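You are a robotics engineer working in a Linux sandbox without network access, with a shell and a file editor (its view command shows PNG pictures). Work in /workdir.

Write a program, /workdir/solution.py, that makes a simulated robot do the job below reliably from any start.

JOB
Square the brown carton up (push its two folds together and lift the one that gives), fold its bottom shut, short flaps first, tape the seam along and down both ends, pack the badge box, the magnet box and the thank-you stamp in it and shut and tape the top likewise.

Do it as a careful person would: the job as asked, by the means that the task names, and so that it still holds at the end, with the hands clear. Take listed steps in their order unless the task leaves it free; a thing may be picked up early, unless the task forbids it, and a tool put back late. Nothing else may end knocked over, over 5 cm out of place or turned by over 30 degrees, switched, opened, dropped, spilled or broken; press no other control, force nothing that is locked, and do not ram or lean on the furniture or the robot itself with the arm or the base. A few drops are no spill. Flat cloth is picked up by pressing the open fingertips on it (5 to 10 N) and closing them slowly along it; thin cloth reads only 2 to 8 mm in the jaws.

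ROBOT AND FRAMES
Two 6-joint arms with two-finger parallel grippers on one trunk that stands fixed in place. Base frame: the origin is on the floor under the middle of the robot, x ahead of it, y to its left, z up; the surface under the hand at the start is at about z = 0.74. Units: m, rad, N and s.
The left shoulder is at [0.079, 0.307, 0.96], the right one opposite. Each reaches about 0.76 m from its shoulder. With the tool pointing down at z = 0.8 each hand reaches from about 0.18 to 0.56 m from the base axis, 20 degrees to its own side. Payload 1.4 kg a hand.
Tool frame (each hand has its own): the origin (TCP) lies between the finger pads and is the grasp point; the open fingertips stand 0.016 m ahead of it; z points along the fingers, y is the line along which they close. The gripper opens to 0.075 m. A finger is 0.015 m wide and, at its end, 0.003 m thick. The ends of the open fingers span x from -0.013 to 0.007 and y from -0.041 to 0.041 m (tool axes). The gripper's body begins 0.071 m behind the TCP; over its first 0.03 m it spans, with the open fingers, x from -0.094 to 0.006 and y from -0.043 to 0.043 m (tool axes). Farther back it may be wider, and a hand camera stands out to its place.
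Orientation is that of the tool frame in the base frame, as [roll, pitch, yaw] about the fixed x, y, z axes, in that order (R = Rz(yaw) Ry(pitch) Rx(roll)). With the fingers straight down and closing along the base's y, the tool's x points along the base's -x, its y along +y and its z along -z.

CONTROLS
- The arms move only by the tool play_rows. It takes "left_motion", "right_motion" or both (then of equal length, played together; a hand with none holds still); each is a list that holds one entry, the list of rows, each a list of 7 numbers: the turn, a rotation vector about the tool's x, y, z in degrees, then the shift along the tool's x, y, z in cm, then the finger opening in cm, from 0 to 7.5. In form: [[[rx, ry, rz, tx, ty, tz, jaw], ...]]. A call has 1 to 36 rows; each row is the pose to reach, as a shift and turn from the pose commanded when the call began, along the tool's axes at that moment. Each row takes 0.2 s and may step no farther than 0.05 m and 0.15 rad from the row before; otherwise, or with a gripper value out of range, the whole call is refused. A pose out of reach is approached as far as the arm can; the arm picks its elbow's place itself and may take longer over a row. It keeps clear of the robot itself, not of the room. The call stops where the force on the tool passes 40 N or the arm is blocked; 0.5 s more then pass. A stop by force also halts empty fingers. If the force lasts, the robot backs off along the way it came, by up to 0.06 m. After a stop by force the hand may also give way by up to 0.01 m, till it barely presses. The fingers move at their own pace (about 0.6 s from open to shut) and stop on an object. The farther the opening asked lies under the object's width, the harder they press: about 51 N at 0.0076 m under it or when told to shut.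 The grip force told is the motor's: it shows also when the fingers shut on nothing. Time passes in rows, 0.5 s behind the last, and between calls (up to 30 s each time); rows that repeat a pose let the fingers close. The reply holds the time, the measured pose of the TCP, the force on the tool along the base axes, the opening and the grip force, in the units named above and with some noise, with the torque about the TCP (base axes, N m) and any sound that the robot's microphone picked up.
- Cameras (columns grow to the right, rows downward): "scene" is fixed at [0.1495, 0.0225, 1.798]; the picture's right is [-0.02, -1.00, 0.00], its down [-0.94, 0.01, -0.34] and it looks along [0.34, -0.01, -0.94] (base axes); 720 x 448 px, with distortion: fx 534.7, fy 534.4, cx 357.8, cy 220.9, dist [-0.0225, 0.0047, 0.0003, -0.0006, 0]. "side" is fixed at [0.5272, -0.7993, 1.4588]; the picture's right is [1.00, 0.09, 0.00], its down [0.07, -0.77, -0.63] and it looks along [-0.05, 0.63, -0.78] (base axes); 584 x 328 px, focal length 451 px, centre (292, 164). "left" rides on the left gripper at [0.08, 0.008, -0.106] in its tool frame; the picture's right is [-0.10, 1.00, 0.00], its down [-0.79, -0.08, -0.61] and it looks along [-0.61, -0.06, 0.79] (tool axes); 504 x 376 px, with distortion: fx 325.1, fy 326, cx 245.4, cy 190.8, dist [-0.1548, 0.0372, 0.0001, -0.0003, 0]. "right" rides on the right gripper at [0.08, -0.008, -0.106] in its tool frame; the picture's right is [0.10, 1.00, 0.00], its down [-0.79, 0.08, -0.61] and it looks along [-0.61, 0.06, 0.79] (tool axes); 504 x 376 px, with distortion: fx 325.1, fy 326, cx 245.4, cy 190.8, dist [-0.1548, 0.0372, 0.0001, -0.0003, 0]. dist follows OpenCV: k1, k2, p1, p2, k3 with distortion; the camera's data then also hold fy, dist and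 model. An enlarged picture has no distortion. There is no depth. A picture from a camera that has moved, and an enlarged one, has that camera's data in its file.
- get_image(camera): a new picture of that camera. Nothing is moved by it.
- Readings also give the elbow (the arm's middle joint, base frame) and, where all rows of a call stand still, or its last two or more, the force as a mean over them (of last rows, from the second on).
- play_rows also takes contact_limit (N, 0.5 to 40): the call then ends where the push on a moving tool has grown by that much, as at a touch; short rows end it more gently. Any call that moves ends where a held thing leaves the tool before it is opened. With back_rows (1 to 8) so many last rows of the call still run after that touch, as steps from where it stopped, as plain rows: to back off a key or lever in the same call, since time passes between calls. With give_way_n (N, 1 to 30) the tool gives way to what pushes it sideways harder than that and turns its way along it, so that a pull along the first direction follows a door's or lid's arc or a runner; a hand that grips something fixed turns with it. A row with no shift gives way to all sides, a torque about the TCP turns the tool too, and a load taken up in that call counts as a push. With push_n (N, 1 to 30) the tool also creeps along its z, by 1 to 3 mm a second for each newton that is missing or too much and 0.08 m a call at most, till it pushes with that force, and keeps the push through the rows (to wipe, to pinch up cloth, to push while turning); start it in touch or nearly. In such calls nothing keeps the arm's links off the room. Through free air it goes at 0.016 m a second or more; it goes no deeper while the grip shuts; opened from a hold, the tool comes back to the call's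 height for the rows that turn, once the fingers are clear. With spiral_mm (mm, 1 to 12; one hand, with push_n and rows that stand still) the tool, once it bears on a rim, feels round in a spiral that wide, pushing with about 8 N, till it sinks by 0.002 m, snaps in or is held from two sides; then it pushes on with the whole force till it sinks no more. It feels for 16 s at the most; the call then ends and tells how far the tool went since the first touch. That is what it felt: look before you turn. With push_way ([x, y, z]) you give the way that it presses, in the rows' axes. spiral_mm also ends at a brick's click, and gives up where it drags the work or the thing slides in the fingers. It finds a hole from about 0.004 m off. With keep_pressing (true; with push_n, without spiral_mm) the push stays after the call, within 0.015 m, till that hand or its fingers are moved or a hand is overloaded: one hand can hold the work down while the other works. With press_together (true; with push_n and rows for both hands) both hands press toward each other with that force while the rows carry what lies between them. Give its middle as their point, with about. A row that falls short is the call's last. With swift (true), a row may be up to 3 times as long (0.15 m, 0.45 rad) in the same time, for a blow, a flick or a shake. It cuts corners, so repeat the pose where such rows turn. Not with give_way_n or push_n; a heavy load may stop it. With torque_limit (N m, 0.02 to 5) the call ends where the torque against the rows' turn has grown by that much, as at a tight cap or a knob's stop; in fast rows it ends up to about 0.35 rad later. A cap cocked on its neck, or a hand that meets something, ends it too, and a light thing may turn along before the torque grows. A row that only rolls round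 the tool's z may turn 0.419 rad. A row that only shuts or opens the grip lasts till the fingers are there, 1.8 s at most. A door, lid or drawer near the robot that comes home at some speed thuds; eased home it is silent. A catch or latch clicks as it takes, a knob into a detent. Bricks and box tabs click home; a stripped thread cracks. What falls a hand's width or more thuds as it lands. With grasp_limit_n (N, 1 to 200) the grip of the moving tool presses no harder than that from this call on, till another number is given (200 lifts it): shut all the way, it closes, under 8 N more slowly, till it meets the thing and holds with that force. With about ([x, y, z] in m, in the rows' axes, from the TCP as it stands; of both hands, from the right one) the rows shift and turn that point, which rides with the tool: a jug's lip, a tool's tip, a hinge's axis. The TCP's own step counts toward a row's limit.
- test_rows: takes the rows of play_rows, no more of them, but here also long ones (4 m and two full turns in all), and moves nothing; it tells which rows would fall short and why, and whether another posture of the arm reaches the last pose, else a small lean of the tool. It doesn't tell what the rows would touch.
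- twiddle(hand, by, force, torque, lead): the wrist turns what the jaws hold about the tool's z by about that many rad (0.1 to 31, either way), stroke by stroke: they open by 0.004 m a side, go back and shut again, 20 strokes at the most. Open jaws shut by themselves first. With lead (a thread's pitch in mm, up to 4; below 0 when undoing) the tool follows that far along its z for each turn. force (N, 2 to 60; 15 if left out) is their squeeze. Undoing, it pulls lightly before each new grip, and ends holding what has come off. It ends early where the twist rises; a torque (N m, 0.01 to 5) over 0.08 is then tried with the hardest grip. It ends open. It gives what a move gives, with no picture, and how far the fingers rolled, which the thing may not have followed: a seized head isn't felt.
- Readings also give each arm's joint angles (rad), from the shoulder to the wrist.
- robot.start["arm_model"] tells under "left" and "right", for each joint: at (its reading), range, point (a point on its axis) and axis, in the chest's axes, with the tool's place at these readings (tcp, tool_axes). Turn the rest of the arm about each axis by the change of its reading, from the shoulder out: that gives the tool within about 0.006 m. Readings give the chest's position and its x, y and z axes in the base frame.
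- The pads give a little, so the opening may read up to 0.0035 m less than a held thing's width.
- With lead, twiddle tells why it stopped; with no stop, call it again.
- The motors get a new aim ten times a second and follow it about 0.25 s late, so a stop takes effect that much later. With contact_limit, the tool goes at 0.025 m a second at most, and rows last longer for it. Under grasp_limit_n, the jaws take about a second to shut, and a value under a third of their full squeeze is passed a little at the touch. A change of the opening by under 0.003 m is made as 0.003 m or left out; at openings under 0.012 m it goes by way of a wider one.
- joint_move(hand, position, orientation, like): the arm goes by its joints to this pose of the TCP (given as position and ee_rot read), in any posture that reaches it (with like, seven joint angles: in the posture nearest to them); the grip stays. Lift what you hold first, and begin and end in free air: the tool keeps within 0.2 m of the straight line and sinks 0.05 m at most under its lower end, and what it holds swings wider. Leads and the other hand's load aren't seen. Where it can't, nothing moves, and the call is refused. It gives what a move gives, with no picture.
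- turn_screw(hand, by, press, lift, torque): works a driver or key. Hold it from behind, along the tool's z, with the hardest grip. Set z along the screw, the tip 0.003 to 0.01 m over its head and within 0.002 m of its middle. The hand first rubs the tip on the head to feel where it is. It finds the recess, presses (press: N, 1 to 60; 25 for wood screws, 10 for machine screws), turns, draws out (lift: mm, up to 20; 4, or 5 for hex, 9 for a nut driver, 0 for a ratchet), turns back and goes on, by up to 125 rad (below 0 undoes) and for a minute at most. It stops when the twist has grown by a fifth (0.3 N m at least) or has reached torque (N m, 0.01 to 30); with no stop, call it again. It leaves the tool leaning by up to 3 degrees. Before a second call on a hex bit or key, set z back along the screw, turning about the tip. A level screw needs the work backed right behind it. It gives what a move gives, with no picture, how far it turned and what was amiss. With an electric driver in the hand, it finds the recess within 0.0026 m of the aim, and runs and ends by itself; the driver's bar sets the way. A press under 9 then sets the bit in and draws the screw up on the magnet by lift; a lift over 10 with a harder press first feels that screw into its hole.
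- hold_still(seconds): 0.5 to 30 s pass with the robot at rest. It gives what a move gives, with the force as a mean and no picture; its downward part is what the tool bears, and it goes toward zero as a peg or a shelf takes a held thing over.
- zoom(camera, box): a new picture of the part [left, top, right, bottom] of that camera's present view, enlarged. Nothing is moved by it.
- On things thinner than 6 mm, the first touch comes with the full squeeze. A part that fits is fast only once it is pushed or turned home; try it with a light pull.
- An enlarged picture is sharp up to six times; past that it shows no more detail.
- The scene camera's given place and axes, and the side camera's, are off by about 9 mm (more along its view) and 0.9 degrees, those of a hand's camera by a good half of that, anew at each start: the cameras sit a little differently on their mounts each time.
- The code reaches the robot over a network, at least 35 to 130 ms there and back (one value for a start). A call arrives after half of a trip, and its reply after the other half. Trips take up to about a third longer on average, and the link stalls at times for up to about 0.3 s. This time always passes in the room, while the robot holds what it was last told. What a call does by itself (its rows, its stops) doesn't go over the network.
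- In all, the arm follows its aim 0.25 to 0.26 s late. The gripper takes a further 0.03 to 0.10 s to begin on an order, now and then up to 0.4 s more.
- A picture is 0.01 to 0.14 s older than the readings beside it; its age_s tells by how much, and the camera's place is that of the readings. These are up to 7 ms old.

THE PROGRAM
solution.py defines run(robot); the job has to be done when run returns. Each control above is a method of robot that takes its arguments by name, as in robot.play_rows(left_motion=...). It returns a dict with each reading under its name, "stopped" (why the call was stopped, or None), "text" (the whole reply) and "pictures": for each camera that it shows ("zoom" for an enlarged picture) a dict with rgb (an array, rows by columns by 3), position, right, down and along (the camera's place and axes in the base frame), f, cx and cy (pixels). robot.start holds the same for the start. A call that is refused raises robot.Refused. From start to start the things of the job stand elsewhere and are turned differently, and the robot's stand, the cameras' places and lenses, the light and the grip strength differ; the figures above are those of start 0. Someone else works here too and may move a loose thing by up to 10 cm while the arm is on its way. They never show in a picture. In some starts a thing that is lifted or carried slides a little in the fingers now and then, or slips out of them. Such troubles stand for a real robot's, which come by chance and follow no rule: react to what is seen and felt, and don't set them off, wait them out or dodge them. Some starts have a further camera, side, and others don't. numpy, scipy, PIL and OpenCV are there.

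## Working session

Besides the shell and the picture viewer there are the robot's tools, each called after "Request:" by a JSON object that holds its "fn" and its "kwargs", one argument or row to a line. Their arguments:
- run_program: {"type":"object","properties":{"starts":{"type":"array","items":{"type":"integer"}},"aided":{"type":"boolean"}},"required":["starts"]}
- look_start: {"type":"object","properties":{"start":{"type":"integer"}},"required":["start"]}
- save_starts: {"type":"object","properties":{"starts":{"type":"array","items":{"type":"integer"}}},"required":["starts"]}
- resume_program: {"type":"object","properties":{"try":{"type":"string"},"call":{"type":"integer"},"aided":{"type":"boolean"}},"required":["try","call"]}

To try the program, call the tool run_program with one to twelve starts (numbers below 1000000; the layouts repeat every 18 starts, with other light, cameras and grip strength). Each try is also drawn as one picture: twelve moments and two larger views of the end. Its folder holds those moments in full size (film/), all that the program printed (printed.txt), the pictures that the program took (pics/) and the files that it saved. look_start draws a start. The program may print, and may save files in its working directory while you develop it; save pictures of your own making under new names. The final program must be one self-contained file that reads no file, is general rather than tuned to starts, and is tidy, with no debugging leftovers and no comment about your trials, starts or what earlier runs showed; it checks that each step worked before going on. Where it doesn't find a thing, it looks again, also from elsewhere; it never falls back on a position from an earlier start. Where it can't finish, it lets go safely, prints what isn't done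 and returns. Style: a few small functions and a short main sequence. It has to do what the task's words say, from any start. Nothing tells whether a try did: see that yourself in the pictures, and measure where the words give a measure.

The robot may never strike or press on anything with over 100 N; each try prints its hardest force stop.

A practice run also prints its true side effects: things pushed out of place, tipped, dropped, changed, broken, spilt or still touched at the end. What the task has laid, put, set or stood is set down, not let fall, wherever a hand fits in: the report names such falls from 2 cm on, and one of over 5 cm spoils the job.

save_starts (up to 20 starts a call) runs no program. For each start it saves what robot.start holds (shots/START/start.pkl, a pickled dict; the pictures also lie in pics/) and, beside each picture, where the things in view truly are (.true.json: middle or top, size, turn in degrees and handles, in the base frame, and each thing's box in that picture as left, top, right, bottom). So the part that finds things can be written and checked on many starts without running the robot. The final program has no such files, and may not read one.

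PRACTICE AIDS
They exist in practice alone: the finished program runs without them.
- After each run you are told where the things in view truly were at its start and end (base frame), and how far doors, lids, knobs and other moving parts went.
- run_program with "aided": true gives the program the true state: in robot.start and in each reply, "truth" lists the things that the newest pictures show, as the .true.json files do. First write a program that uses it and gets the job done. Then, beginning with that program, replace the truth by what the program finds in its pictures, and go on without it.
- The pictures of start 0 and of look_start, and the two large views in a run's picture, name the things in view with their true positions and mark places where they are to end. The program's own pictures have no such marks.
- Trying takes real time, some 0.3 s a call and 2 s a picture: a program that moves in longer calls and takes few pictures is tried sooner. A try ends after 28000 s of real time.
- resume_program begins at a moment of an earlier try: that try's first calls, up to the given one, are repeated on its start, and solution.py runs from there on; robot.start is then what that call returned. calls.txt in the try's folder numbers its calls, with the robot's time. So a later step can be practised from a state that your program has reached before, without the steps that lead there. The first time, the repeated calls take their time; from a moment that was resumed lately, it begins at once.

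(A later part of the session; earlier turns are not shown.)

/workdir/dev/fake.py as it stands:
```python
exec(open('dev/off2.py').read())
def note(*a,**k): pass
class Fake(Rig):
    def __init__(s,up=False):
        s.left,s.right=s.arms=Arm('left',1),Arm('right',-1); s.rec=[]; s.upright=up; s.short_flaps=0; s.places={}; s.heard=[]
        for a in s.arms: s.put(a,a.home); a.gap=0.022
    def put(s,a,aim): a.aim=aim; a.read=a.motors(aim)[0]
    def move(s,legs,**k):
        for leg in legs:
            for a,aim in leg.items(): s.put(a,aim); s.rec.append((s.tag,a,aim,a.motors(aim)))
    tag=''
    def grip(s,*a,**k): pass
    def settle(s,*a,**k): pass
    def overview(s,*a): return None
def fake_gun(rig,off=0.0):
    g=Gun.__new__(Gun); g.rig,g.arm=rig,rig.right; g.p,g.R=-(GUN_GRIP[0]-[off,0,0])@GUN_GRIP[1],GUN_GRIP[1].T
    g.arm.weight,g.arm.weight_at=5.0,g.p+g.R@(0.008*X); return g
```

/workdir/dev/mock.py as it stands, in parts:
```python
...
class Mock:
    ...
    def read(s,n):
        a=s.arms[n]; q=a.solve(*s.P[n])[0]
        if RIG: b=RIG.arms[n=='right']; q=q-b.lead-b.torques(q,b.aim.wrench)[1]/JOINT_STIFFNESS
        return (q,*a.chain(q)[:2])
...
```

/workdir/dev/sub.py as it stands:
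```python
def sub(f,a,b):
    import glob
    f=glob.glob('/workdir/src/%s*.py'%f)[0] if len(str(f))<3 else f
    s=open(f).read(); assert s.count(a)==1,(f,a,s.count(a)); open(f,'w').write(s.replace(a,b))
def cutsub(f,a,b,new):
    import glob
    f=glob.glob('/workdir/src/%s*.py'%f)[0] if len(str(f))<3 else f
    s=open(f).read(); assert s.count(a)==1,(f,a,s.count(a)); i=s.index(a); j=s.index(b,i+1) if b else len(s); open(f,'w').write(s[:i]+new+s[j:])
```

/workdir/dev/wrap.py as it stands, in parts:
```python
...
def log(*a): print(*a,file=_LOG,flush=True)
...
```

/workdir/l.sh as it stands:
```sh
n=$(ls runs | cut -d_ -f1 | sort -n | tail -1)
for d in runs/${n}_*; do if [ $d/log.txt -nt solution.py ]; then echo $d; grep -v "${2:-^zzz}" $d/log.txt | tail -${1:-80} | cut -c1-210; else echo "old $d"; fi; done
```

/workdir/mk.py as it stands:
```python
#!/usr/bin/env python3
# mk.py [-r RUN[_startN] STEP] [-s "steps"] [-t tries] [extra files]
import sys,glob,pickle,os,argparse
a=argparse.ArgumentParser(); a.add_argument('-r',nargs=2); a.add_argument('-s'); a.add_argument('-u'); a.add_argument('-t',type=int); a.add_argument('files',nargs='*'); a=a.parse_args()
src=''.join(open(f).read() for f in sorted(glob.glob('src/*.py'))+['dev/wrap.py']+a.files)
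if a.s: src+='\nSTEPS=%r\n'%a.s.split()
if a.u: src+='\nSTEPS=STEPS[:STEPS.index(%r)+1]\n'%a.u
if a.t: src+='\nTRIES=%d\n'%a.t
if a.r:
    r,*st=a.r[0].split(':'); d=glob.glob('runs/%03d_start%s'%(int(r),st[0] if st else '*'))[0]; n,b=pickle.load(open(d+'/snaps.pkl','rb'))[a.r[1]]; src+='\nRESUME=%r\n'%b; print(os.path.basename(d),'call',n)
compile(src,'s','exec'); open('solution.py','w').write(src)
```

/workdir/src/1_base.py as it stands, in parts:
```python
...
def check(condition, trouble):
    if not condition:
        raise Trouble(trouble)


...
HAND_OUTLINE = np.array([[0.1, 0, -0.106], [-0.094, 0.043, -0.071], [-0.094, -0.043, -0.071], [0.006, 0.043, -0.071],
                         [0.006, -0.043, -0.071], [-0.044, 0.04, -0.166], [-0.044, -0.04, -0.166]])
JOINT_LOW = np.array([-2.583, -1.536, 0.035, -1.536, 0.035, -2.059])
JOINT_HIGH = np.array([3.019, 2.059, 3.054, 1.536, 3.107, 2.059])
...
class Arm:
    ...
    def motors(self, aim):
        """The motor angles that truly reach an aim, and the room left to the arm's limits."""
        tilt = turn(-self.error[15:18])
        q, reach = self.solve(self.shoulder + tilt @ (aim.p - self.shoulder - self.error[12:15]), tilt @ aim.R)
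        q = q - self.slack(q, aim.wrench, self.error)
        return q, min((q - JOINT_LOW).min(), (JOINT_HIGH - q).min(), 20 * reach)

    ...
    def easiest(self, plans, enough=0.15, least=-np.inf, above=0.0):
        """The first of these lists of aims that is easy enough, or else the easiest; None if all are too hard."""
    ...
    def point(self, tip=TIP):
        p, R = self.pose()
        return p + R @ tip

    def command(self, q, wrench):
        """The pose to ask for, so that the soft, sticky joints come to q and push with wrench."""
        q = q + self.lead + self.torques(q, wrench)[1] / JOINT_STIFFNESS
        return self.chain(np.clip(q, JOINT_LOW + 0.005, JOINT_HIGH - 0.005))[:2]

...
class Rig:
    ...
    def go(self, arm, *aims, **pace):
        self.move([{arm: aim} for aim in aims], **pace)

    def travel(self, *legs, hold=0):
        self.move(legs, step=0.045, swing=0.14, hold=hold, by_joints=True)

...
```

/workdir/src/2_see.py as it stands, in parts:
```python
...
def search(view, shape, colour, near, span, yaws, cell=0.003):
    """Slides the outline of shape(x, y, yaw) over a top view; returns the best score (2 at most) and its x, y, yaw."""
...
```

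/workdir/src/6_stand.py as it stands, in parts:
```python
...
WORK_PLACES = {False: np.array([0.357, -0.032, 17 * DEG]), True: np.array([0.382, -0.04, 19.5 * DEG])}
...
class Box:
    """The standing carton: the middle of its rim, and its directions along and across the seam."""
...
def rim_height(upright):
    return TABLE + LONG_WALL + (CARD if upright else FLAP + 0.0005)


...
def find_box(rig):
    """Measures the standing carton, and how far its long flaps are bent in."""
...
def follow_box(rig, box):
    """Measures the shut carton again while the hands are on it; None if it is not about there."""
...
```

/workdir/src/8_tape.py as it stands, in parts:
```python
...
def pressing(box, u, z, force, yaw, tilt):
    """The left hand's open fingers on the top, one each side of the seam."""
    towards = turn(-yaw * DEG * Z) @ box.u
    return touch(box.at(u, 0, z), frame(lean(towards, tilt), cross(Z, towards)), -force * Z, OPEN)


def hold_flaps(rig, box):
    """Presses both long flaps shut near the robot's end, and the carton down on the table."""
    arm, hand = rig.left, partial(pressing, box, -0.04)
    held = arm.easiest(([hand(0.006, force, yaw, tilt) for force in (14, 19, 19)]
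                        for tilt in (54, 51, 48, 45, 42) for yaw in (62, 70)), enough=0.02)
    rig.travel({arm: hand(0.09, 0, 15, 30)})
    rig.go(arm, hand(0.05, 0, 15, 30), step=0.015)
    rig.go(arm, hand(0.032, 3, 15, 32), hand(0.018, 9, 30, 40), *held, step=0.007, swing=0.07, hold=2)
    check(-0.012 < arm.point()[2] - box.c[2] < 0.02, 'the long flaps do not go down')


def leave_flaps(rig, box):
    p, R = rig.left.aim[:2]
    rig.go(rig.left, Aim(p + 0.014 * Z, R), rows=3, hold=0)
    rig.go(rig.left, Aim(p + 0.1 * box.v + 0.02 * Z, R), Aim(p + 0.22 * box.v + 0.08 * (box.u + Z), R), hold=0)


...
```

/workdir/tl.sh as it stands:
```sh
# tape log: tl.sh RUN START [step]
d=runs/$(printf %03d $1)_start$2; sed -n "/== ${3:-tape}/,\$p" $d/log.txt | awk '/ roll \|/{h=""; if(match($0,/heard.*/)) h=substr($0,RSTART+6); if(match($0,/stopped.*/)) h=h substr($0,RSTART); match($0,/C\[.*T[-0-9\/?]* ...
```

View /workdir/v/m.png

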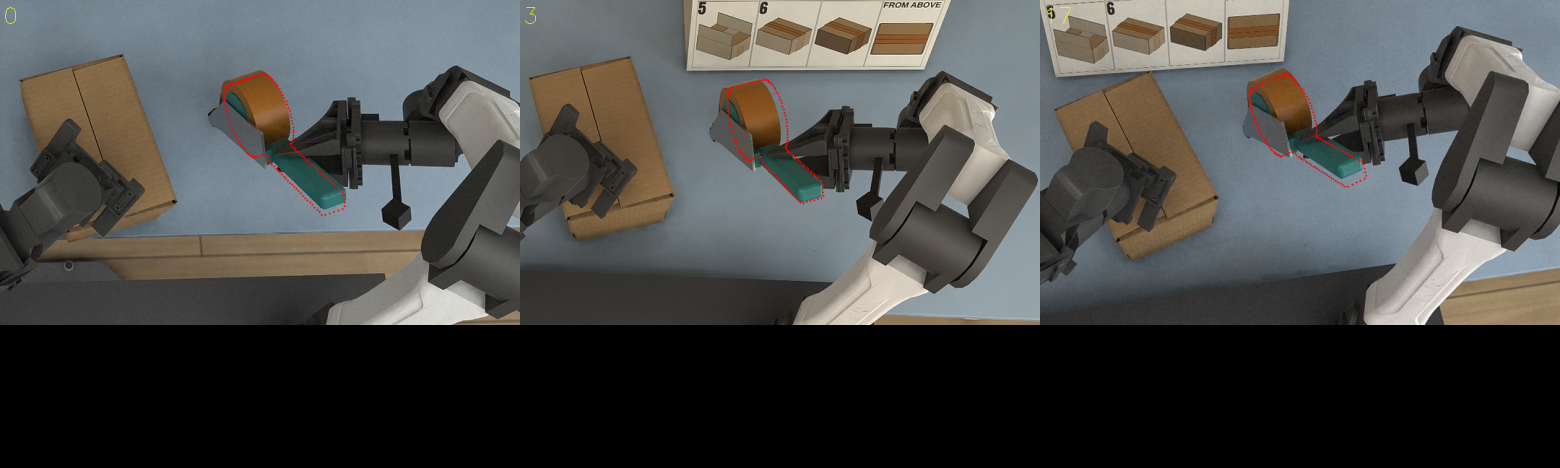

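```bash
cd /workdir && ./tl.sh 94 3 tape | sed -n '1,/bare/p' | cut -c1-120
```

```text
== tape #189 299s C[351 -33 866] az18 B98/98/46/45
  box [351 -35] [18 87 1 96 92 48 46] 0.94 0.95 true C[351 -33 866] az18 B98/98/46/45
#192 304s views_around |r[315 -206 1012] e[-1 0 -3]1d F[0 -1 0] g75 C[351 -33 866] az18 B98/98/46/45
  item tape gun [320 -583] err [-5 -2] 0
  box [351 -35] [18 87 1 96 92 48 46] 0.95 0.96 true C[351 -33 866] az18 B98/98/46/45
#201 323s hold_flaps |l[311 -50 1004] e[-3 -2 -2]1d F[-1 3 -2] g75 C[351 -33 866] az18 B98/98/46/45
#202 324s hold_flaps |l[311 -47 963] e[-2 0 -3]1d F[2 -4 1] g75 C[351 -33 866] az18 B98/98/46/46
#203 329s hold_flaps |l[312 -42 919] e[-1 5 -3]1d F[0 0 20] g75 C[350 -32 866] az18 B98/98/90/90
  box [350 -33] [18 88 3 95 95 90 90] 0.87 0.97 true C[350 -32 866] az18 B98/98/90/90
#205 333s measure |l[312 -42 919] e[-1 5 -3]1d F[0 -1 19] g75 |r[311 -261 959] e[-2 2 1]1d F[0 1 -4] g22 C[350 -32 866] 
  held [ 9.   0.1 -4.4 -0.   2.3  0.1] 0.55 0.9
#208 338s far_wall |l[313 -42 919] e[-1 5 -3]1d F[0 0 20] g75 |r[372 -9 1145] e[-3 0 4]1d F[1 -1 -2] g22 C[350 -32 866] 
#209 90 13 2 T [78 -5 14] R[85 -2 6] al 63 C[350 -32 866] 18 
#210 344s far_wall |l[313 -42 919] e[-1 5 -3]1d F[-1 -1 20] g75 |r[485 25 1049] e[-3 1 5]1d F[-6 0 -6] g22 C[350 -32 866
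#211 136 -60 0.0 T [133 5 -61] R[139 4 -62] al 79  
#212 136 -60 0.0 T [133 4 -61] R[139 4 -62] al 79  
#213 136 -60 0.0 T [133 4 -60] R[140 3 -62] al 79  
#214 136 -60 0.0 T [132 4 -61] R[139 3 -62] al 79  
#215 136 -60 0.0 T [129 4 -62] R[137 2 -63] al 80  
#216 126 -60 2 T [126 1 -60] R[133 1 -61] al 79  
#217 126 -60 5 T [127 0 -60] R[131 3 -61] al 78  
#218 126 -48 5 T [126 1 -49] R[131 3 -49] al 77  rip
#219 126 -36 5 T [126 -2 -34] R[132 -1 -36] al 75  rip
#220 126 -24 5 T [127 -4 -22] R[132 -3 -23] al 71  
#221 126 -13 5 T [126 -6 -9] R[133 -4 -10] al 67  rip
#222 126 -13 5 T [126 -6 -9] R[133 -4 -10] al 67  
#223 126 -13 5 T [126 -6 -9] R[133 -4 -10] al 67  
#224 126 -13 5 T [125 -6 -10] R[132 -3 -11] al 67  
#225 129 -8 0.0 T [134 -1 -6] R[133 0 -8] al 65  
#226 129 26 0.0 T [131 0 28] R[131 2 25] al 61  
#227 100 24 0.0 T [101 0 27] R[103 -1 25] al 61  
#228 100 13 2.5 T [98 -1 14] R[97 1 12] al 61 C[350 -31 866] 18 rip
#229 100 13 10.0 T [97 -1 14] R[98 1 14] al 62  rip
#230 88 13 10.0 T [90 -2 14] R[90 0 14] al 61  rip
#231 75 13 10.0 T [78 -2 14] R[77 0 15] al 60  
#232 373s leave_flaps |l[315 -43 933] e[2 4 -3]1d F[0 -1 -2] g75 |r[368 -13 1108] e[1 -1 1]1d F[3 2 5] g22 C[350 -32 866
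#233 375s leave_flaps |l[324 188 998] e[3 2 -4]1d F[-2 -2 -1] g75 |r[367 -13 1108] e[0 -1 1]1d F[3 2 6] g22 C[350 -32 86
  box [350 -34] [18 88 3 95 95 90 90] 0.85 0.97 true C[350 -32 866] az18 B98/98/90/90
#235 62 13 10.0 T [60 -4 14] R[66 -1 13] al 61 C[350 -32 866] 18 rip
#236 49 13 8.9 T [44 -4 14] R[51 -1 14] al 60  rip
#237 37 13 7.7 T [31 -4 13] R[40 -1 14] al 60  rip
#238 24 13 7.0 T [16 -2 14] R[25 0 13] al 60  rip
#239 11 13 7.0 T [-1 0 14] R[7 2 13] al 59  rip
#240 -1 13 7.0 T [-15 -1 13] R[-6 2 13] al 59  
#241 -14 13 7.0 T [-24 -2 14] R[-16 1 13] al 58  rip
#242 -27 13 7.0 T [-34 -4 13] R[-27 -2 13] al 57  rip
#243 -39 13 7.0 T [-44 -5 14] R[-39 -3 13] al 55  
#244 -52 13 7.0 T [-61 -5 13] R[-53 -2 14] al 55  rip
#245 -65 13 7.0 T [-74 -4 14] R[-66 -1 13] al 55  rip
#246 -77 13 7.0 T [-85 -4 14] R[-78 -1 14] al 53  
#247 -90 13 7.0 T [-101 -4 14] R[-92 -1 14] al 53  rip
  box [351 -34] [18 88 3 95 95 90 90] 0.7 0.91 true C[350 -32 866] az18 B98/98/90/90
#249 396s hold_far_end |l[386 -23 969] e[-2 -2 -3]1d F[-3 3 -2] g75 |r[178 -83 1099] e[-3 0 1]0d F[1 1 3] g22 C[350 -32 
#250 399s hold_far_end |l[383 -21 916] e[-5 0 1]1d F[0 1 25] g75 |r[177 -83 1099] e[-3 -1 1]0d F[2 0 2] g22 C[351 -35 86
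#251 -98 13 6 T [-109 -1 13] R[-101 -1 12] al 52 C[351 -35 866] 18 
#252 -98 13 6 T [-110 0 13] R[-101 -1 12] al 52  
#253 -98 13 6 T [-111 0 13] R[-101 -1 12] al 52  
#254 -98 13 6 T [-109 0 13] R[-101 -1 12] al 51  
#255 -98 13 6 T [-109 0 13] R[-101 -1 12] al 51  
#256 -98 17 0.0 T [-109 4 23] R[-100 2 20] al 51  
#257 -138 17 0.0 T [-144 4 27] R[-136 3 22] al 45  
#258 -136 -14 0.0 T [-143 -1 -5] R[-134 -1 -11] al 40  
#259 -136 -14 0.0 T [-141 0 -4] R[-132 -1 -9] al 39  
#260 -136 -14 0.0 T [-144 0 -6] R[-134 -1 -10] al 40  
#261 -136 -14 0.0 T [-147 1 -9] R[-138 0 -14] al 41  
#262 -126 -14 2.5 T [-127 -3 -3] R[-121 -3 -10] al 39  
#263 -126 -14 2.5 T [-126 -3 -5] R[-121 -3 -12] al 39  
#264 -126 -14 5.5 T [-128 -2 -7] R[-120 -4 -13] al 39  rip
#265 -126 -26 5.5 T [-127 -2 -11] R[-120 -4 -18] al 38  
#266 -126 -26 5.5 T [-127 -3 -12] R[-120 -4 -19] al 37  
#267 -126 -26 5.5 T [-127 -2 -13] R[-121 -2 -20] al 37  
#268 -126 -26 5.5 T [-128 -2 -14] R[-120 -4 -20] al 38  
#269 -126 -26 5.5 T [-128 -2 -14] R[-120 -4 -20] al 38  
#270 -126 -37 5.5 T [-127 -4 -26] R[-120 -4 -32] al 38  
#271 -126 -37 5.5 T [-126 -4 -26] R[-120 -4 -33] al 37  
#272 -126 -37 5.5 T [-129 -3 -28] R[-120 -4 -33] al 38  
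#273 -126 -37 5.5 T [-129 -3 -28] R[-119 -4 -33] al 38  
#274 -126 -37 5.5 T [-126 -2 -25] R[-120 -3 -32] al 37  
#275 -126 -48 5.5 T [-127 0 -34] R[-119 -1 -41] al 37  
#276 -126 -48 5.5 T [-128 0 -36] R[-119 -1 -41] al 38  
#277 -126 -48 5.5 T [-128 0 -36] R[-119 -1 -41] al 38  
#278 -126 -48 5.5 T [-128 0 -36] R[-119 -1 -41] al 38  
#279 -126 -48 5.5 T [-128 0 -36] R[-119 -1 -41] al 38  
#280 -126 -60 5.5 T [-127 2 -45] R[-120 0 -51] al 37  
#281 -126 -60 5.5 T [-127 2 -45] R[-120 0 -51] al 37  
#282 -126 -60 5.5 T [-127 2 -45] R[-120 0 -51] al 37  
#283 -126 -60 5.5 T [-127 2 -45] R[-120 0 -51] al 37  
#284 -126 -60 5.5 T [-128 2 -47] R[-120 0 -52] al 38  
#285 -128 -60 5 T [-129 7 -54] R[-129 7 -59] al 47  snap
#286 444s cut |l[384 -20 915] e[-4 1 0]1d F[-1 1 23] g75 |r[114 -105 1020] e[-3 1 3]1d F[0 0 -3] g22 C[351 -35 866] az18
#287 446s cut |l[391 -25 974] e[2 -3 -1]1d F[-2 2 -1] g75 |r[156 -89 1137] e[3 1 2]1d F[0 -1 -6] g22 C[350 -33 866] az18
  box [351 -35] [18 88 1 95 95 90 90] 0.94 0.95 true C[350 -33 866] az18 B98/98/90/90
#298 468s check_tape |l[463 51 952] e[-3 -1 -1]0d F[-4 1 -2] g75 |r[243 -129 947] e[0 -2 -2]1d F[-1 0 1] g50 C[350 -33 8
  bare [0.   0.   0.03]
```

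```bash
cd /workdir && ./tl.sh 94 0 tape2 | sed -n '1,/bare/p' | cut -c1-150 | head -50
```

```text
== tape2 #424 705s C[384 -35 792] az18 B95/90/90/90
  box [383 -37] [18 93 0 95 95 43 48] 0.97 0.98 true C[384 -35 792] az18 B95/90/90/90
  item tape gun [475 -532] err [-7 0] 1
  box [383 -37] [18 93 0 95 95 43 48] 0.97 0.97 true C[384 -35 792] az18 B95/90/90/90
#433 722s hold_flaps |l[341 -52 931] e[-5 -1 -3]2d F[-2 3 -1] g75 C[384 -35 792] az18 B95/90/90/90
#434 723s hold_flaps |l[341 -51 894] e[-4 -1 0]0d F[0 0 0] g75 C[384 -35 792] az18 B95/90/90/90
#435 728s hold_flaps |l[338 -39 843] e[-7 10 -7]2d F[0 3 21] g75 C[384 -36 792] az18 B95/90/90/90
  box [383 -37] [18 93 0 95 95 90 90] 0.85 0.97 true C[384 -36 792] az18 B95/90/90/90
#437 733s measure |l[338 -39 843] e[-8 10 -7]2d F[0 2 21] g75 |r[312 -262 956] e[-1 1 -2]0d F[0 2 -4] g22 C[384 -36 792] az18 B95/90/90/90
  held [17.   0.3  3.3  0.2  0.8  0. ] 0.56 0.88
#440 737s far_wall |l[338 -39 843] e[-7 11 -7]3d F[-1 3 21] g75 |r[397 -5 1082] e[-4 2 5]1d F[0 -1 -2] g22 C[384 -36 792] az18 B95/90/90/90
#441 90 13 2 T [86 0 22] R[87 4 11] al 62 C[384 -36 792] 18 
#442 742s far_wall |l[338 -39 843] e[-8 11 -7]3d F[-1 3 21] g75 |r[512 28 989] e[-5 1 5]1d F[-6 -2 -6] g22 C[384 -36 792] az18 B95/90/90/90
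#443 136 -60 0.0 T [134 2 -55] R[134 5 -63] al 80  
#444 136 -60 0.0 T [136 2 -55] R[137 5 -64] al 79  
#445 136 -60 0.0 T [139 -1 -54] R[139 2 -63] al 79  
#446 126 -60 2 T [128 -2 -54] R[128 2 -62] al 79  
#447 126 -60 5 T [129 -2 -53] R[127 1 -62] al 79  rip
#448 126 -48 5 T [128 1 -38] R[126 3 -48] al 79  snap, rip
#449 126 -36 5 T [128 1 -25] R[127 4 -34] al 76  rip
#450 126 -24 5 T [128 -6 -14] R[128 -1 -23] al 71  rip
#451 126 -13 5 T [127 -7 -3] R[129 -2 -11] al 68  
#452 129 -8 0.0 T [139 -6 1] R[134 -1 -9] al 64  
#453 129 26 0.0 T [135 -4 36] R[131 1 26] al 60  
#454 100 24 0.0 T [104 -1 32] R[100 2 23] al 60  
#455 100 13 2.5 T [88 -1 13] R[88 0 5] al 64  
#456 100 13 2.5 T [94 -5 14] R[92 -2 5] al 62  
#457 100 13 2.5 T [99 -7 14] R[97 -5 5] al 62  
#458 100 13 2.5 T [101 -8 14] R[99 -6 5] al 61  
#459 100 13 2.5 T [103 -8 14] R[99 -6 5] al 61  
#460 100 13 10.0 T [103 -8 14] R[101 -4 7] al 61  
#461 88 13 10.0 T [97 -7 13] R[96 -4 8] al 60  
#462 88 13 10.0 T [89 -5 14] R[88 -1 8] al 61  
#463 75 13 10.0 T [74 -1 14] R[73 2 8] al 62  
#464 773s leave_flaps |l[341 -42 859] e[-4 7 -6]2d F[0 -2 -2] g75 |r[389 -10 1042] e[-1 1 -5]0d F[4 1 3] g22 C[384 -36 792] az18 B95/90/90/90
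#465 776s leave_flaps |l[354 185 929] e[1 1 -1]1d F[-2 -1 -2] g75 |r[388 -10 1042] e[-2 1 -5]1d F[3 0 4] g22 C[384 -36 792] az18 B95/90/90/90
  box [383 -38] [18 93 0 95 95 90 90] 0.82 0.99 true C[384 -36 792] az18 B95/90/90/90
#467 62 13 10.0 T [63 2 13] R[66 5 13] al 61  
#468 49 13 8.9 T [50 3 13] R[54 5 13] al 61  
#469 37 13 7.7 T [35 4 14] R[38 6 13] al 60  
#470 24 13 7.0 T [22 1 13] R[26 3 13] al 60  
#471 11 13 7.0 T [13 -1 14] R[16 1 13] al 58  snap
#472 -1 13 7.0 T [-5 0 13] R[-3 2 13] al 58  
#473 -14 13 7.0 T [-19 2 13] R[-16 3 13] al 58  
#474 -27 13 7.0 T [-30 -1 13] R[-27 1 13] al 57  
#475 -39 13 7.0 T [-42 -1 14] R[-39 0 13] al 56  
#476 -52 13 7.0 T [-56 -3 13] R[-52 -1 13] al 55  
#477 -65 13 7.0 T [-69 -3 14] R[-66 -1 13] al 54  
#478 -77 13 7.0 T [-83 -5 13] R[-78 -2 13] al 54  
#479 -90 13 7.0 T [-94 -3 13] R[-90 -1 13] al 53  
```

```bash
cd /workdir && awk '/^#(44[1-9]|45[0-9]|46[0-9]|47[0-9]|48[0-3]) /' runs/094_start0/log.txt | sed 's/ [0-9]*s / /; s/|l\[[^|]*|r/|r/; s/e\[[^]]*\][0-9]*d//; s/ C\[.* T/ T/' | cut -c1-110; grep -n "snap" runs/094_start*/log.txt runs/090_start*/log.txt | grep -v " cut " | wc -l; for f in runs/094_start*/log.txt; do echo $f; grep -A1 "snap" $f | grep "^  gun" | sed 's/ in hand.*roller true/ T/; s/ read.* al/ al/; s/\[[^]]*\] T/T/' | tr '\n' ';'; echo; done
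```

```text
#441 roll |r[401 -4 1048]  F[0 0 0] g22 T97/96/90/84
#442 far_wall |r[512 28 989]  F[-6 -2 -6] g22 T97/96/90/83
#443 roll |r[505 26 981]  F[5 0 -3] g22 T97/96/90/83
#444 roll |r[505 26 981]  F[6 1 -3] g22 T97/96/90/48
#445 roll |r[507 23 981]  F[3 1 -4] g22 T97/96/90/48
#446 roll |r[499 20 982]  F[7 1 -4] g22 T97/96/90/48
#447 roll |r[497 20 982]  F[8 3 -5] g22 T97/96/90/48 heard:rip
#448 roll |r[494 21 997]  F[10 4 -5] g22 T97/96/90/48 heard:snap, rip
#449 roll |r[485 18 1010]  F[10 2 -4] g22 T97/96/90/48 heard:rip
#450 roll |r[472 13 1019]  F[9 2 -5] g22 T97/96/90/48 heard:rip
#451 roll |r[459 9 1028]  F[8 1 -4] g22 T97/96/90/48
#452 roll |r[459 11 1029]  F[4 1 -3] g22 T97/96/90/48
#453 roll |r[442 8 1060]  F[3 1 -4] g22 T97/96/90/48
#454 roll |r[414 -2 1057]  F[3 1 -4] g22 T97/96/90/43
#455 roll |r[410 -4 1041]  F[0 0 -2] g22 T97/96/90/42
#456 roll |r[411 -4 1040]  F[-2 1 -3] g22 T97/96/90/40
#457 roll |r[414 -4 1039]  F[-1 1 -3] g22 T97/96/90/40
#458 roll |r[415 -5 1039]  F[-1 -1 -3] g22 T97/96/90/40
#459 roll |r[415 -4 1039]  F[-2 0 -4] g22 T97/96/90/40
#460 roll |r[415 -3 1040]  F[1 -1 6] g22 T100/96/91/40
#461 roll |r[407 -6 1040]  F[4 1 3] g22 T102/96/91/38
#462 roll |r[402 -6 1041]  F[4 0 3] g22 T102/96/91/38
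#463 roll |r[389 -10 1042]  F[3 1 4] g22 T102/96/91/38
#464 leave_flaps |r[389 -10 1042]  F[4 1 3] g22 T102/96/91/38
#465 leave_flaps |r[388 -10 1042]  F[3 0 4] g22 T102/96/91/38
#466 pic scene follow_box
#467 roll |r[376 -14 1041]  F[3 0 4] g22 T102/96/91/38
#468 roll |r[362 -18 1041]  F[3 1 3] g22 T101/96/91/38
#469 roll |r[346 -24 1040]  F[2 1 2] g22 T100/96/91/38
#470 roll |r[334 -31 1039]  F[2 1 2] g22 T100/96/90/38
#471 roll |r[320 -36 1037]  F[3 0 2] g22 T99/96/90/38 heard:snap
#472 roll |r[304 -41 1038]  F[3 2 1] g22 T99/96/90/38
#473 roll |r[290 -47 1037]  F[2 1 2] g22 T99/96/90/38
#474 roll |r[276 -53 1036]  F[4 1 3] g22 T99/96/90/38
#475 roll |r[262 -59 1035]  F[2 1 1] g22 T99/96/90/38
#476 roll |r[248 -64 1034]  F[2 0 2] g22 T99/96/90/38
#477 roll |r[232 -70 1032]  F[1 0 2] g22 T99/96/90/38
#478 roll |r[219 -77 1031]  F[1 0 2] g22 T99/96/90/38
#479 roll |r[206 -81 1030]  F[2 1 3] g22 T99/96/90/38
#480 pic scene follow_box
#481 hold_far_end |r[205 -81 1030]  F[2 0 3] g22 T99/96/90/39
#482 hold_far_end |r[202 -81 1031]  F[2 0 2] g22 T102/96/91/48
#483 roll |r[193 -86 1028]  F[2 0 1] g22 T103/96/91/48
34
runs/094_start0/log.txt
  gun -128 -60 5 T [-128 -1 -64] al 47;  gun 126 -48 5 T [128 1 -38] al 79;  gun 11 13 7.0 T [13 -1 14] al 58;  gun -126 -60 5.5 T [-127 3 -57] al 40;  gun -128 -60 5 T [-128 -2 -64] al 47;  gun -126 -60 5.5 T [-127 7 -58] al 40;  gun -126 -60 5.5 T [-126 -1 -57] al 40;  gun -132 -60 5 T [-127 -4 -60] al 52;
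runs/094_start17/log.txt

runs/094_start2/log.txt
  gun -128 -60 5 T [-129 -7 -66] al 49;  gun -128 -60 5 T [-129 -11 -65] al 49;  gun 100 24 0.0 T [79 -1 43] al 62;
runs/094_start3/log.txt
  gun -128 -60 5 T [-129 7 -54] al 47;  gun -128 -60 5 T [-128 5 -55] al 47;  gun 126 -48 5 T [126 3 -46] al 78;  gun -126 -60 5.5 T [-127 -4 -52] al 39;  gun -132 -60 5 T [-127 -3 -55] al 51;
runs/094_start6/log.txt
  gun -128 -60 5 T [-126 1 -65] al 48;  gun -128 -60 5 T [-128 -1 -65] al 48;  gun 37 13 7.7 T [38 3 13] al 60;  gun 37 13 7.7 T [38 4 13] al 60;  gun -126 -60 5.5 T [-125 0 -59] al 39;  gun 37 13 7.7 T [34 4 13] al 61;  gun -126 -60 5.5 T [-125 0 -57] al 40;
runs/094_start7/log.txt
  gun -128 -60 5 T [-128 -14 -65] al 48;
```

```bash
cd /workdir && cat > dev/holds.py <<'E'
import re,sys,glob,numpy as np
for f in sorted(sum((glob.glob('runs/%03d_start*/log.txt'%int(r)) for r in sys.argv[1:]),[])):
    L=open(f).read().split('\n')
    for i,l in enumerate(L):
        if ' hold_flaps |' in l and ' hold_flaps |' not in L[i+1]:
            m=re.search(r'\|l\[(.*?)\] e(\[.*?\]\d+d) F(\[.*?\]).*C\[(.*?)\] el(\S+) az(\S+) .*B(\S+) T(\S+)',l)
            p=np.array(m[1].split(),float); C=np.array(m[4].split(),float); a=np.radians(float(m[6])); d=p-C; up=float(m[5])>0
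            fl=lambda s:(re.search(r'T(\S+)' if up else r' B(\S+)',s[s.index(' W'):])[1]).split('/')[2:]
            later=[fl(x) for x in L[i:i+70] if x.startswith('#') and ' W' in x and ' roll ' in x][:18]
            lo=np.min(np.array(later,int),0) if later else ''
            print(f[5:-8],l.split()[0],'top' if up else 'bot','C',C[:2].astype(int),m[6],'u %d v %d z %d'%(d[0]*np.cos(a)+d[1]*np.sin(a),-d[0]*np.sin(a)+d[1]*np.cos(a),d[2]-50.5),'e',m[2],m[3],fl(l),'min',lo,l[l.index('stopped'):][:30] if 'stopped' in l else 'reach' if 'reach' in l else '')
E
python3 dev/holds.py 88 90 94
```

```text
088_start5 #396 top C [388 -49] 19 u -47 v 3 z 3 e [-7 2 -4]2d [-1 -1 21] ['90', '91'] min [90 91] 
090_start0 #216 bot C [373 -38] -3 u -48 v 10 z -2 e [4 17 -8]5d [1 -1 19] ['90', '19'] min [90 18] 
090_start0 #330 bot C [ 500 -177] 67 u 44 v 71 z -1 e [15 5 -7]6d [-3 0 19] ['90', '14'] min [90 22] 
090_start1 #276 bot C [357 -33] 17 u -44 v 0 z 1 e [-6 3 -4]2d [0 -1 20] ['90', '90'] min [90 90] 
090_start1 #491 top C [387 -45] 19 u -45 v 2 z 5 e [-7 3 -2]2d [-1 -2 20] ['90', '90'] min [90 90] 
090_start17 #271 bot C [362 -32] 17 u -41 v 2 z 1 e [-4 5 -4]1d [-1 -1 19] ['90', '90'] min  
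090_start17 #299 bot C [351 -24] 11 u -39 v 2 z 2 e [-3 4 -4]1d [0 0 20] ['90', '90'] min  
090_start2 #223 bot C [358 -31] 15 u -41 v 4 z 1 e [-3 6 -4]1d [-1 -1 18] ['90', '90'] min [42 90] 
090_start2 #307 bot C [358  48] -10 u -36 v 0 z 1 e [2 1 -5]1d [0 0 21] ['90', '90'] min [90 90] 
090_start2 #443 bot C [364  42] -13 u -48 v 0 z 1 e [-2 -1 -4]1d [1 -2 21] ['90', '90'] min [90 90] 
094_start0 #213 bot C [358 -29] 16 u -40 v 2 z 0 e [-2 6 -5]1d [0 0 19] ['90', '91'] min [90 91] 
094_start0 #435 top C [384 -36] 18 u -44 v 11 z 0 e [-7 10 -7]2d [0 3 21] ['90', '83'] min [90 40] 
094_start0 #540 top C [384 -41] 18 u -42 v 9 z 0 e [-5 9 -8]2d [0 0 20] ['90', '48'] min [90 44] 
094_start0 #672 top C [382 -38] 18 u -41 v 9 z 0 e [-4 11 -8]2d [-2 4 21] ['90', '84'] min [90 83] 
094_start17 #226 bot C [358 -36] 18 u -42 v 3 z 1 e [-5 4 -5]2d [1 -2 19] ['90', '90'] min [90 90] 
094_start17 #309 bot C [361 -38] 18 u -42 v 3 z 1 e [-4 5 -4]1d [0 1 18] ['90', '90'] min  
094_start2 #191 bot C [316 -58] -17 u -40 v 47 z -42 e [-31 38 -40]13d [0 0 22] ['49', '46'] min [90 90] 
094_start2 #224 bot C [356 -29] 16 u -40 v 3 z 2 e [-3 4 -3]1d [0 -2 19] ['90', '90'] min [90 90] 
094_start2 #344 bot C [357 -30] 16 u -41 v 4 z 2 e [-2 5 -3]1d [0 -2 20] ['90', '90'] min [90 90] 
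094_start2 #576 top C [373 -36] 20 u -61 v 21 z 0 e [-26 12 -7]6d [-10 2 28] ['90', '47'] min [90 39] 
094_start2 #647 top C [351 -17] -28 u 3 v -15 z 2 e [3 19 -5]6d [-4 -1 22] ['62', '43'] min  
094_start3 #203 bot C [350 -32] 18 u -39 v 2 z 2 e [-1 5 -3]1d [0 0 20] ['90', '90'] min [90 90] 
094_start3 #319 bot C [350 -33] 18 u -41 v 2 z 3 e [-3 4 -3]1d [0 0 20] ['90', '90'] min [90 90] 
094_start3 #543 top C [376 -46] 17 u -42 v 5 z 2 e [-4 6 -5]2d [0 0 20] ['90', '90'] min [90 90] 
094_start6 #187 bot C [352 -31] 18 u -39 v 7 z 0 e [-3 7 -5]2d [0 0 20] ['90', '90'] min [90 90] 
094_start6 #287 bot C [351 -32] 16 u -41 v 4 z 1 e [-4 7 -5]2d [0 -1 20] ['90', '90'] min [90 90] 
094_start6 #518 top C [384 -42] 21 u -42 v 9 z 3 e [-5 6 -4]1d [0 -1 18] ['90', '45'] min [90 41] 
094_start6 #628 top C [383 -40] 19 u -44 v 9 z 0 e [-7 9 -7]2d [-1 -1 19] ['90', '50'] min [90 44] 
094_start6 #745 top C [385 -37] 19 u -43 v 10 z 0 e [-6 9 -7]2d [-1 -1 19] ['90', '51'] min [90 44] 
094_start7 #216 bot C [357 -35] 18 u -43 v 3 z 1 e [-5 5 -4]1d [0 -1 19] ['90', '90'] min [90 90] 
```

```bash
cd /workdir && grep -E "^#(18[6-9]|19[0-2]|57[3-7]) " runs/094_start2/log.txt | cut -c1-170; cat > /tmp/b.py <<'E'
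exec(open('dev/fake.py').read())
rig=Fake(); arm=rig.left
def parts(aim):
    q,room=arm.motors(aim); p,R=arm.command(q,aim.wrench); asked=p+HAND_OUTLINE@R.T; meant=aim.p+HAND_OUTLINE@aim.R.T
    m=np.minimum(q-JOINT_LOW,JOINT_HIGH-q); j=m.argmin()
    return f"J{j+1} {m[j]:.2f} plat {np.maximum(asked[:,0]-0.175,asked[:,2]-0.87).min()*1000:.0f}"
for up in (False,True):
    box=Box(WORK_PLACES[up],rim_height(up)); print('top' if up else 'bottom')
    for u in (-0.04,-0.025):
      for tilt in (54,48,42):
        print('  ',u,tilt,' | '.join(f"{yaw}: "+parts(pressing(box,u,0.006,19,yaw,tilt)) for yaw in (50,62,70,78)))
E
python3 /tmp/b.py
```

```text
#186 296s __init__ |r[417 -524 906] e[3 -2 0]1d F[-1 -1 -5] g22 C[361 -28 866] el-90 az17 W88 B98/98/46/46 T0/0/2/0
#187 298s rest C[361 -28 866] el-90 az17 W88 B98/98/46/46 T0/0/2/0
#188 pic scene find_box
#189 302s hold_flaps |l[322 -42 1005] e[-1 -1 -1]1d F[-2 3 -2] g75 C[361 -28 866] el-90 az17 W88 B98/98/46/46 T0/0/2/0
#190 303s hold_flaps |l[321 -38 969] e[-2 3 2]1d F[2 -2 2] g75 C[363 -33 866] el-90 az18 W88 B98/98/46/48 T0/0/1/1
#191 308s hold_flaps |l[291 -1 880] e[-31 38 -40]13d F[0 0 22] g75 C[316 -58 872] el-86 az-17 W87 B98/135/49/46 T0/0/7/1
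#192 310s let_go |l[291 -1 880] e[-31 38 -40]13d F[0 2 22] g75 C[316 -58 872] el-86 az-17 W87 B98/135/49/46 T0/0/7/1
#573 pic scene find_box
#574 932s hold_flaps |l[329 -48 927] e[-7 1 -7]2d F[-1 3 -1] g75 C[373 -36 792] el90 az20 W87 B94/90/90/90 T97/98/44/45
#575 933s hold_flaps |l[332 -49 892] e[-3 1 -2]0d F[0 -1 2] g75 C[373 -36 792] el90 az20 W87 B94/90/90/90 T97/98/44/45
#576 938s hold_flaps |l[308 -37 843] e[-26 12 -7]6d F[-10 2 28] g74 C[373 -36 792] el90 az20 W87 B94/90/90/90 T97/98/90/47
#577 pic scene follow_box
bottom
   -0.04 54 50: J3 0.84 plat 14 | 62: J3 0.79 plat 16 | 70: J3 0.78 plat 16 | 78: J3 0.79 plat 16
   -0.04 48 50: J3 0.96 plat 31 | 62: J3 0.92 plat 32 | 70: J3 0.91 plat 34 | 78: J3 0.92 plat 36
   -0.04 42 50: J3 1.09 plat 44 | 62: J3 1.05 plat 46 | 70: J3 1.04 plat 48 | 78: J3 1.05 plat 51
   -0.025 54 50: J3 0.85 plat 13 | 62: J3 0.81 plat 15 | 70: J3 0.80 plat 15 | 78: J3 0.82 plat 15
   -0.025 48 50: J3 0.97 plat 30 | 62: J3 0.93 plat 32 | 70: J3 0.93 plat 34 | 78: J3 0.94 plat 36
   -0.025 42 50: J3 1.10 plat 43 | 62: J3 1.07 plat 45 | 70: J3 1.06 plat 48 | 78: J3 1.07 plat 50
top
   -0.04 54 50: J3 0.80 plat -29 | 62: J3 0.75 plat -15 | 70: J3 0.74 plat -3 | 78: J3 0.75 plat 12
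   -0.04 48 50: J3 0.91 plat -24 | 62: J3 0.86 plat -9 | 70: J3 0.85 plat 5 | 78: J3 0.86 plat 21
   -0.04 42 50: J3 1.03 plat -17 | 62: J3 0.99 plat 0 | 70: J3 0.98 plat 14 | 78: J3 0.99 plat 31
   -0.025 54 50: J3 0.81 plat -19 | 62: J3 0.77 plat -5 | 70: J3 0.76 plat 7 | 78: J3 0.77 plat 23
   -0.025 48 50: J3 0.93 plat -13 | 62: J3 0.88 plat 2 | 70: J3 0.88 plat 16 | 78: J3 0.89 plat 32
   -0.025 42 50: J3 1.05 plat -5 | 62: J3 1.01 plat 12 | 70: J3 1.00 plat 26 | 78: J3 1.01 plat 43
```

```bash
cd /workdir && cat > /tmp/b.py <<'E'
exec(open('dev/fake.py').read())
rig=Fake(); arm=rig.left
def parts(aim):
    q,room=arm.motors(aim); p,R=arm.command(q,aim.wrench); asked=p+HAND_OUTLINE@R.T; meant=aim.p+HAND_OUTLINE@aim.R.T
    m=np.minimum(q-JOINT_LOW,JOINT_HIGH-q); j=m.argmin()
    return f"J{j+1} {m[j]:.2f} {np.maximum(asked[:,0]-0.175,asked[:,2]-0.87).min()*1000:3.0f}"
for up in (False,True):
    box=Box(WORK_PLACES[up],rim_height(up)); print('top' if up else 'bottom')
    for u in (-0.04,-0.01):
      for tilt in (10,20,30,38):
        print('  ',u,tilt,' | '.join(f"{yaw}: "+parts(pressing(box,u,0.006,16,yaw,tilt)) for yaw in (0,15,30,50,65)))
E
python3 /tmp/b.py
```

```text
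bottom
   -0.04 10 0: J4 0.22 108 | 15: J4 0.27 118 | 30: J4 0.30 110 | 50: J4 0.33  99 | 65: J4 0.34  95
   -0.04 20 0: J4 0.31  95 | 15: J4 0.43  95 | 30: J4 0.52  86 | 50: J4 0.61  87 | 65: J4 0.63  89
   -0.04 30 0: J4 0.38  77 | 15: J4 0.58  76 | 30: J4 0.73  74 | 50: J4 0.87  75 | 65: J4 0.91  77
   -0.04 38 0: J4 0.43  58 | 15: J4 0.69  61 | 30: J4 0.90  62 | 50: J4 1.08  61 | 65: J4 1.13  63
   -0.01 10 0: J4 0.20 114 | 15: J4 0.24 118 | 30: J4 0.27 121 | 50: J4 0.30 125 | 65: J4 0.30 122
   -0.01 20 0: J4 0.31  97 | 15: J4 0.43 102 | 30: J4 0.52 106 | 50: J4 0.59 103 | 65: J4 0.61 101
   -0.01 30 0: J4 0.41  76 | 15: J4 0.60  80 | 30: J4 0.75  84 | 50: J4 0.87  81 | 65: J4 0.90  81
   -0.01 38 0: J4 0.48  57 | 15: J4 0.74  60 | 30: J4 0.94  63 | 50: J4 1.09  65 | 65: J4 1.13  66
top
   -0.04 10 0: J4 0.42  49 | 15: J4 0.46  44 | 30: J4 0.50  48 | 50: J4 0.53  59 | 65: J4 0.54  78
   -0.04 20 0: J4 0.51  26 | 15: J4 0.63  28 | 30: J4 0.73  32 | 50: J4 0.82  36 | 65: J4 0.85  55
   -0.04 30 0: J4 0.58   7 | 15: J4 0.79   7 | 30: J4 0.95  11 | 50: J4 1.10  16 | 65: J4 1.14  34
   -0.04 38 0: J4 0.63  -5 | 15: J4 0.91 -13 | 30: J5 1.07  -9 | 50: J3 1.12  -3 | 65: J3 1.08  20
   -0.01 10 0: J4 0.39  77 | 15: J4 0.43  71 | 30: J4 0.46  72 | 50: J4 0.49  87 | 65: J4 0.50 106
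   -0.01 20 0: J4 0.51  53 | 15: J4 0.63  44 | 30: J4 0.72  45 | 50: J4 0.80  60 | 65: J4 0.82  82
   -0.01 30 0: J4 0.60  33 | 15: J4 0.80  21 | 30: J4 0.96  21 | 50: J4 1.09  37 | 65: J4 1.13  60
   -0.01 38 0: J4 0.67  20 | 15: J4 0.95   7 | 30: J5 1.10   6 | 50: J3 1.16  22 | 65: J3 1.12  45
```

```bash
cd /workdir && python3 - <<'E'
exec(open('dev/sub.py').read())
T='/workdir/src/8_tape.py'
cutsub(T,"def hold_flaps","def leave_flaps",'''def hold_flaps(rig, box):
    """Presses both long flaps shut near the robot's end, and then leans the hand out of the gun's way."""
    arm, hand, shift = rig.left, partial(pressing, box, -0.04), 0.0
    rig.travel({arm: hand(0.09, 0, 10, 20)})
    rig.go(arm, hand(0.055, 0, 10, 20), step=0.015, hold=0)
    rig.go(arm, hand(0.03, 3, 10, 20), hand(0.004, 15, 10, 20), step=0.007, hold=2)
    check(abs(arm.point()[2] - box.c[2] - 0.004) < 0.012, 'the long flaps do not go down')
    way = arm.easiest(([hand(0.005, 17, 45, 22), hand(0.006, 19, yaw - 6, 36), hand(0.006, 19, yaw, tilt)]
                       for tilt in (54, 48, 42) for yaw in (62, 70, 76)), enough=0.07)
    for aim in way + way[-1:]:
        shift -= 0.8 * (0.006 + (arm.point() - box.c) @ box.v)
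        rig.go(arm, aim._replace(p=aim.p + shift * box.v), step=0.007, swing=0.07, rows=2)


''')
E
cat > /tmp/t.py <<'E'
def hold(rig):
    box=find_box(rig); hold_flaps(rig,box); follow_box(rig,box)
E
./mk.py -r 94:2 tape -s hold -t 1 /tmp/t.py
```

```text
094_start2 call 179
```

Request:
{"fn": "resume_program", "kwargs": {
  "try": "094_start2",
  "call": 179,
  "aided": true
}}

```text
start 2: the program ran to its end; ended at 301 s after 9 calls; force stops 0; side effects: order carton back bottom is still touched; order carton front bottom is still touched; picture: runs/095_start2/film.png
truly, at the start (base frame, m): brown carton middle [0.365, -0.061, 0.742], turned -92.0 degrees; badge box middle [0.228, 0.263, 0.755], turned -136.0 degrees; brown carton inside top [0.321, -0.06, 0.818], turned -92.0 degrees; magnet box middle [0.398, 0.148, 0.757], turned -85.0 degrees; thank-you stamp middle [0.436, 0.236, 0.752], turned -2.0 degrees; brown carton left bottom flap middle [0.282, -0.023, 0.748], turned to 0.0 degrees (shut 90.0, open 0.0); brown carton front bottom flap middle [0.276, -0.058, 0.742], turned to 0.0 degrees (shut 90.0, open 0.0); brown carton left wall middle [0.366, -0.026, 0.748], turned to 2.0 degrees (shut 90.0, open 0.0); brown carton back bottom flap middle [0.271, -0.208, 0.751], turned to 0.0 degrees (shut 90.0, open 0.0); brown carton back wall middle [0.359, -0.211, 0.751], turned to 178.0 degrees (shut 90.0, open 0.0); brown carton left top flap middle [0.451, -0.029, 0.748], turned to 0.0 degrees (shut 90.0, open 0.0); brown carton front top flap middle [0.454, -0.065, 0.742], turned to 0.0 degrees (shut 90.0, open 0.0); brown carton right bottom flap middle [0.273, -0.243, 0.744], turned to -0.0 degrees (shut 90.0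, open 0.0); brown carton right wall middle [0.358, -0.246, 0.744], turned to 2.0 degrees (shut 90.0, open 0.0); brown carton back top flap middle [0.448, -0.215, 0.751], turned to 0.0 degrees (shut 90.0, open 0.0); leaflet middle [0.718, -0.132, 0.873], turned -77.0 degrees
truly, at the end (base frame, m): brown carton middle [0.337, 0.04, 0.866], turned -164.0 degrees; badge box middle [0.281, 0.321, 0.755], turned 180.0 degrees; magnet box middle [0.476, 0.325, 0.757], turned 0.0 degrees; thank-you stamp middle [0.38, 0.322, 0.752], turned 0.0 degrees; brown carton right bottom flap middle [0.285, -0.057, 0.908], turned to 97.7 degrees (shut 90.0, open 0.0); brown carton front bottom flap middle [0.348, 0.003, 0.917], turned to 90.5 degrees (shut 90.0, open 0.0); brown carton back bottom flap middle [0.363, -0.073, 0.917], turned to 90.5 degrees (shut 90.0, open 0.0); brown carton right wall middle [0.248, -0.066, 0.866], turned to 87.4 degrees (shut 90.0, open 0.0); brown carton back wall middle [0.374, -0.109, 0.866], turned to 92.6 degrees (shut 90.0, open 0.0); brown carton left bottom flap middle [0.426, -0.012, 0.908], turned to 97.6 degrees (shut 90.0, open 0.0); brown carton right top flap middle [0.248, -0.066, 0.782], turned to -0.0 degrees (shut 90.0, open 0.0); brown carton left wall middle [0.463, -0.003, 0.866], turned to 87.4 degrees (shut 90.0, open 0.0); brown carton front top flap middle [0.337, 0.04, 0.778], turned to -0.5 degrees (shut 90.0, open 0.0); brown carton back top flap middle [0.374, -0.108, 0.778], turned to 1.9 degrees (shut 90.0, open 0.0); brown carton left top flap middle [0.463, -0.003, 0.782], turned to -0.0 degrees (shut 90.0, open 0.0); teal tape gun middle [0.449, -0.498, 0.769], turned 11.0 degrees
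truly, parts that move: brown carton left bottom flap turns from 90 (shut) to 0 (open) degrees: 0 at the start, 0 to 167.6 on the way, 97.6 at the end; brown carton front bottom flap turns from 90 (shut) to 0 (open) degrees: 0 at the start, -1.5 to 90.5 on the way, 90.5 at the end; brown carton left wall turns from 90 (shut) to 0 (open) degrees: 2 at the start, 2 to 135 on the way, 87.4 at the end; brown carton back bottom flap turns from 90 (shut) to 0 (open) degrees: 0 at the start, -22 to 90.5 on the way, 90.5 at the end; brown carton back wall turns from 90 (shut) to 0 (open) degrees: 178 at the start, 45 to 178 on the way, 92.6 at the end; brown carton left top flap turns from 90 (shut) to 0 (open) degrees: 0 at the start, 0 to 0 on the way, -0 at the end; brown carton front top flap turns from 90 (shut) to 0 (open) degrees: 0 at the start, -0.7 to 3 on the way, -0.5 at the end; brown carton right bottom flap turns from 90 (shut) to 0 (open) degrees: -0 at the start, -0 to 167.3 on the way, 97.7 at the end
```

```bash
cd /workdir && ./l.sh 20 "pic "
```

```text
runs/095_start2
== hold #179 285s C[361 -28 866] el-90 az17 W88 B98/98/46/46 T0/0/2/0
  box [361 -29] [17 88 2 96 93 49 47] 0.96 0.97 true C[361 -28 866] el-90 az17 W88 B98/98/46/46 T0/0/2/0
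#181 289s hold_flaps |l[324 -48 1006] e[1 -6 -1]2d F[-3 3 -3] g75 C[361 -28 866] el-90 az17 W88 B98/98/46/46 T0/0/2/0
#182 291s hold_flaps |l[320 -39 968] e[-3 1 -4]2d F[2 -3 1] g75 C[361 -28 866] el-90 az17 W88 B98/98/46/46 T0/0/2/0
#183 293s hold_flaps |l[319 -39 920] e[-4 1 -1]1d F[0 1 16] g74 C[360 -27 866] el-90 az17 W88 B98/98/89/90 T0/0/1/0
#184 296s hold_flaps |l[321 -42 920] e[-4 5 -1]3d F[0 -2 15] g75 C[360 -28 866] el-90 az17 W87 B98/98/90/90 T0/0/1/0
#185 298s hold_flaps |l[313 -39 920] e[-13 12 -2]4d F[-2 0 22] g75 C[361 -29 866] el-90 az17 W87 B98/98/90/90 T0/0/0/1
#186 300s hold_flaps |l[319 -53 919] e[-9 7 -3]2d F[0 0 18] g75 C[361 -30 866] el-90 az17 W87 B98/98/90/90 T0/0/0/2
#187 301s hold_flaps |l[323 -51 921] e[-5 5 -2]1d F[0 -2 19] g75 C[361 -30 866] el-90 az17 W87 B98/98/90/90 T0/0/0/2
  box [360 -31] [16 88 0 95 95 90 90] 0.85 0.96 true C[361 -30 866] el-90 az17 W87 B98/98/90/90 T0/0/0/2
== end #188 301s C[361 -30 866] el-90 az17 W87 B98/98/90/90 T0/0/0/2
```

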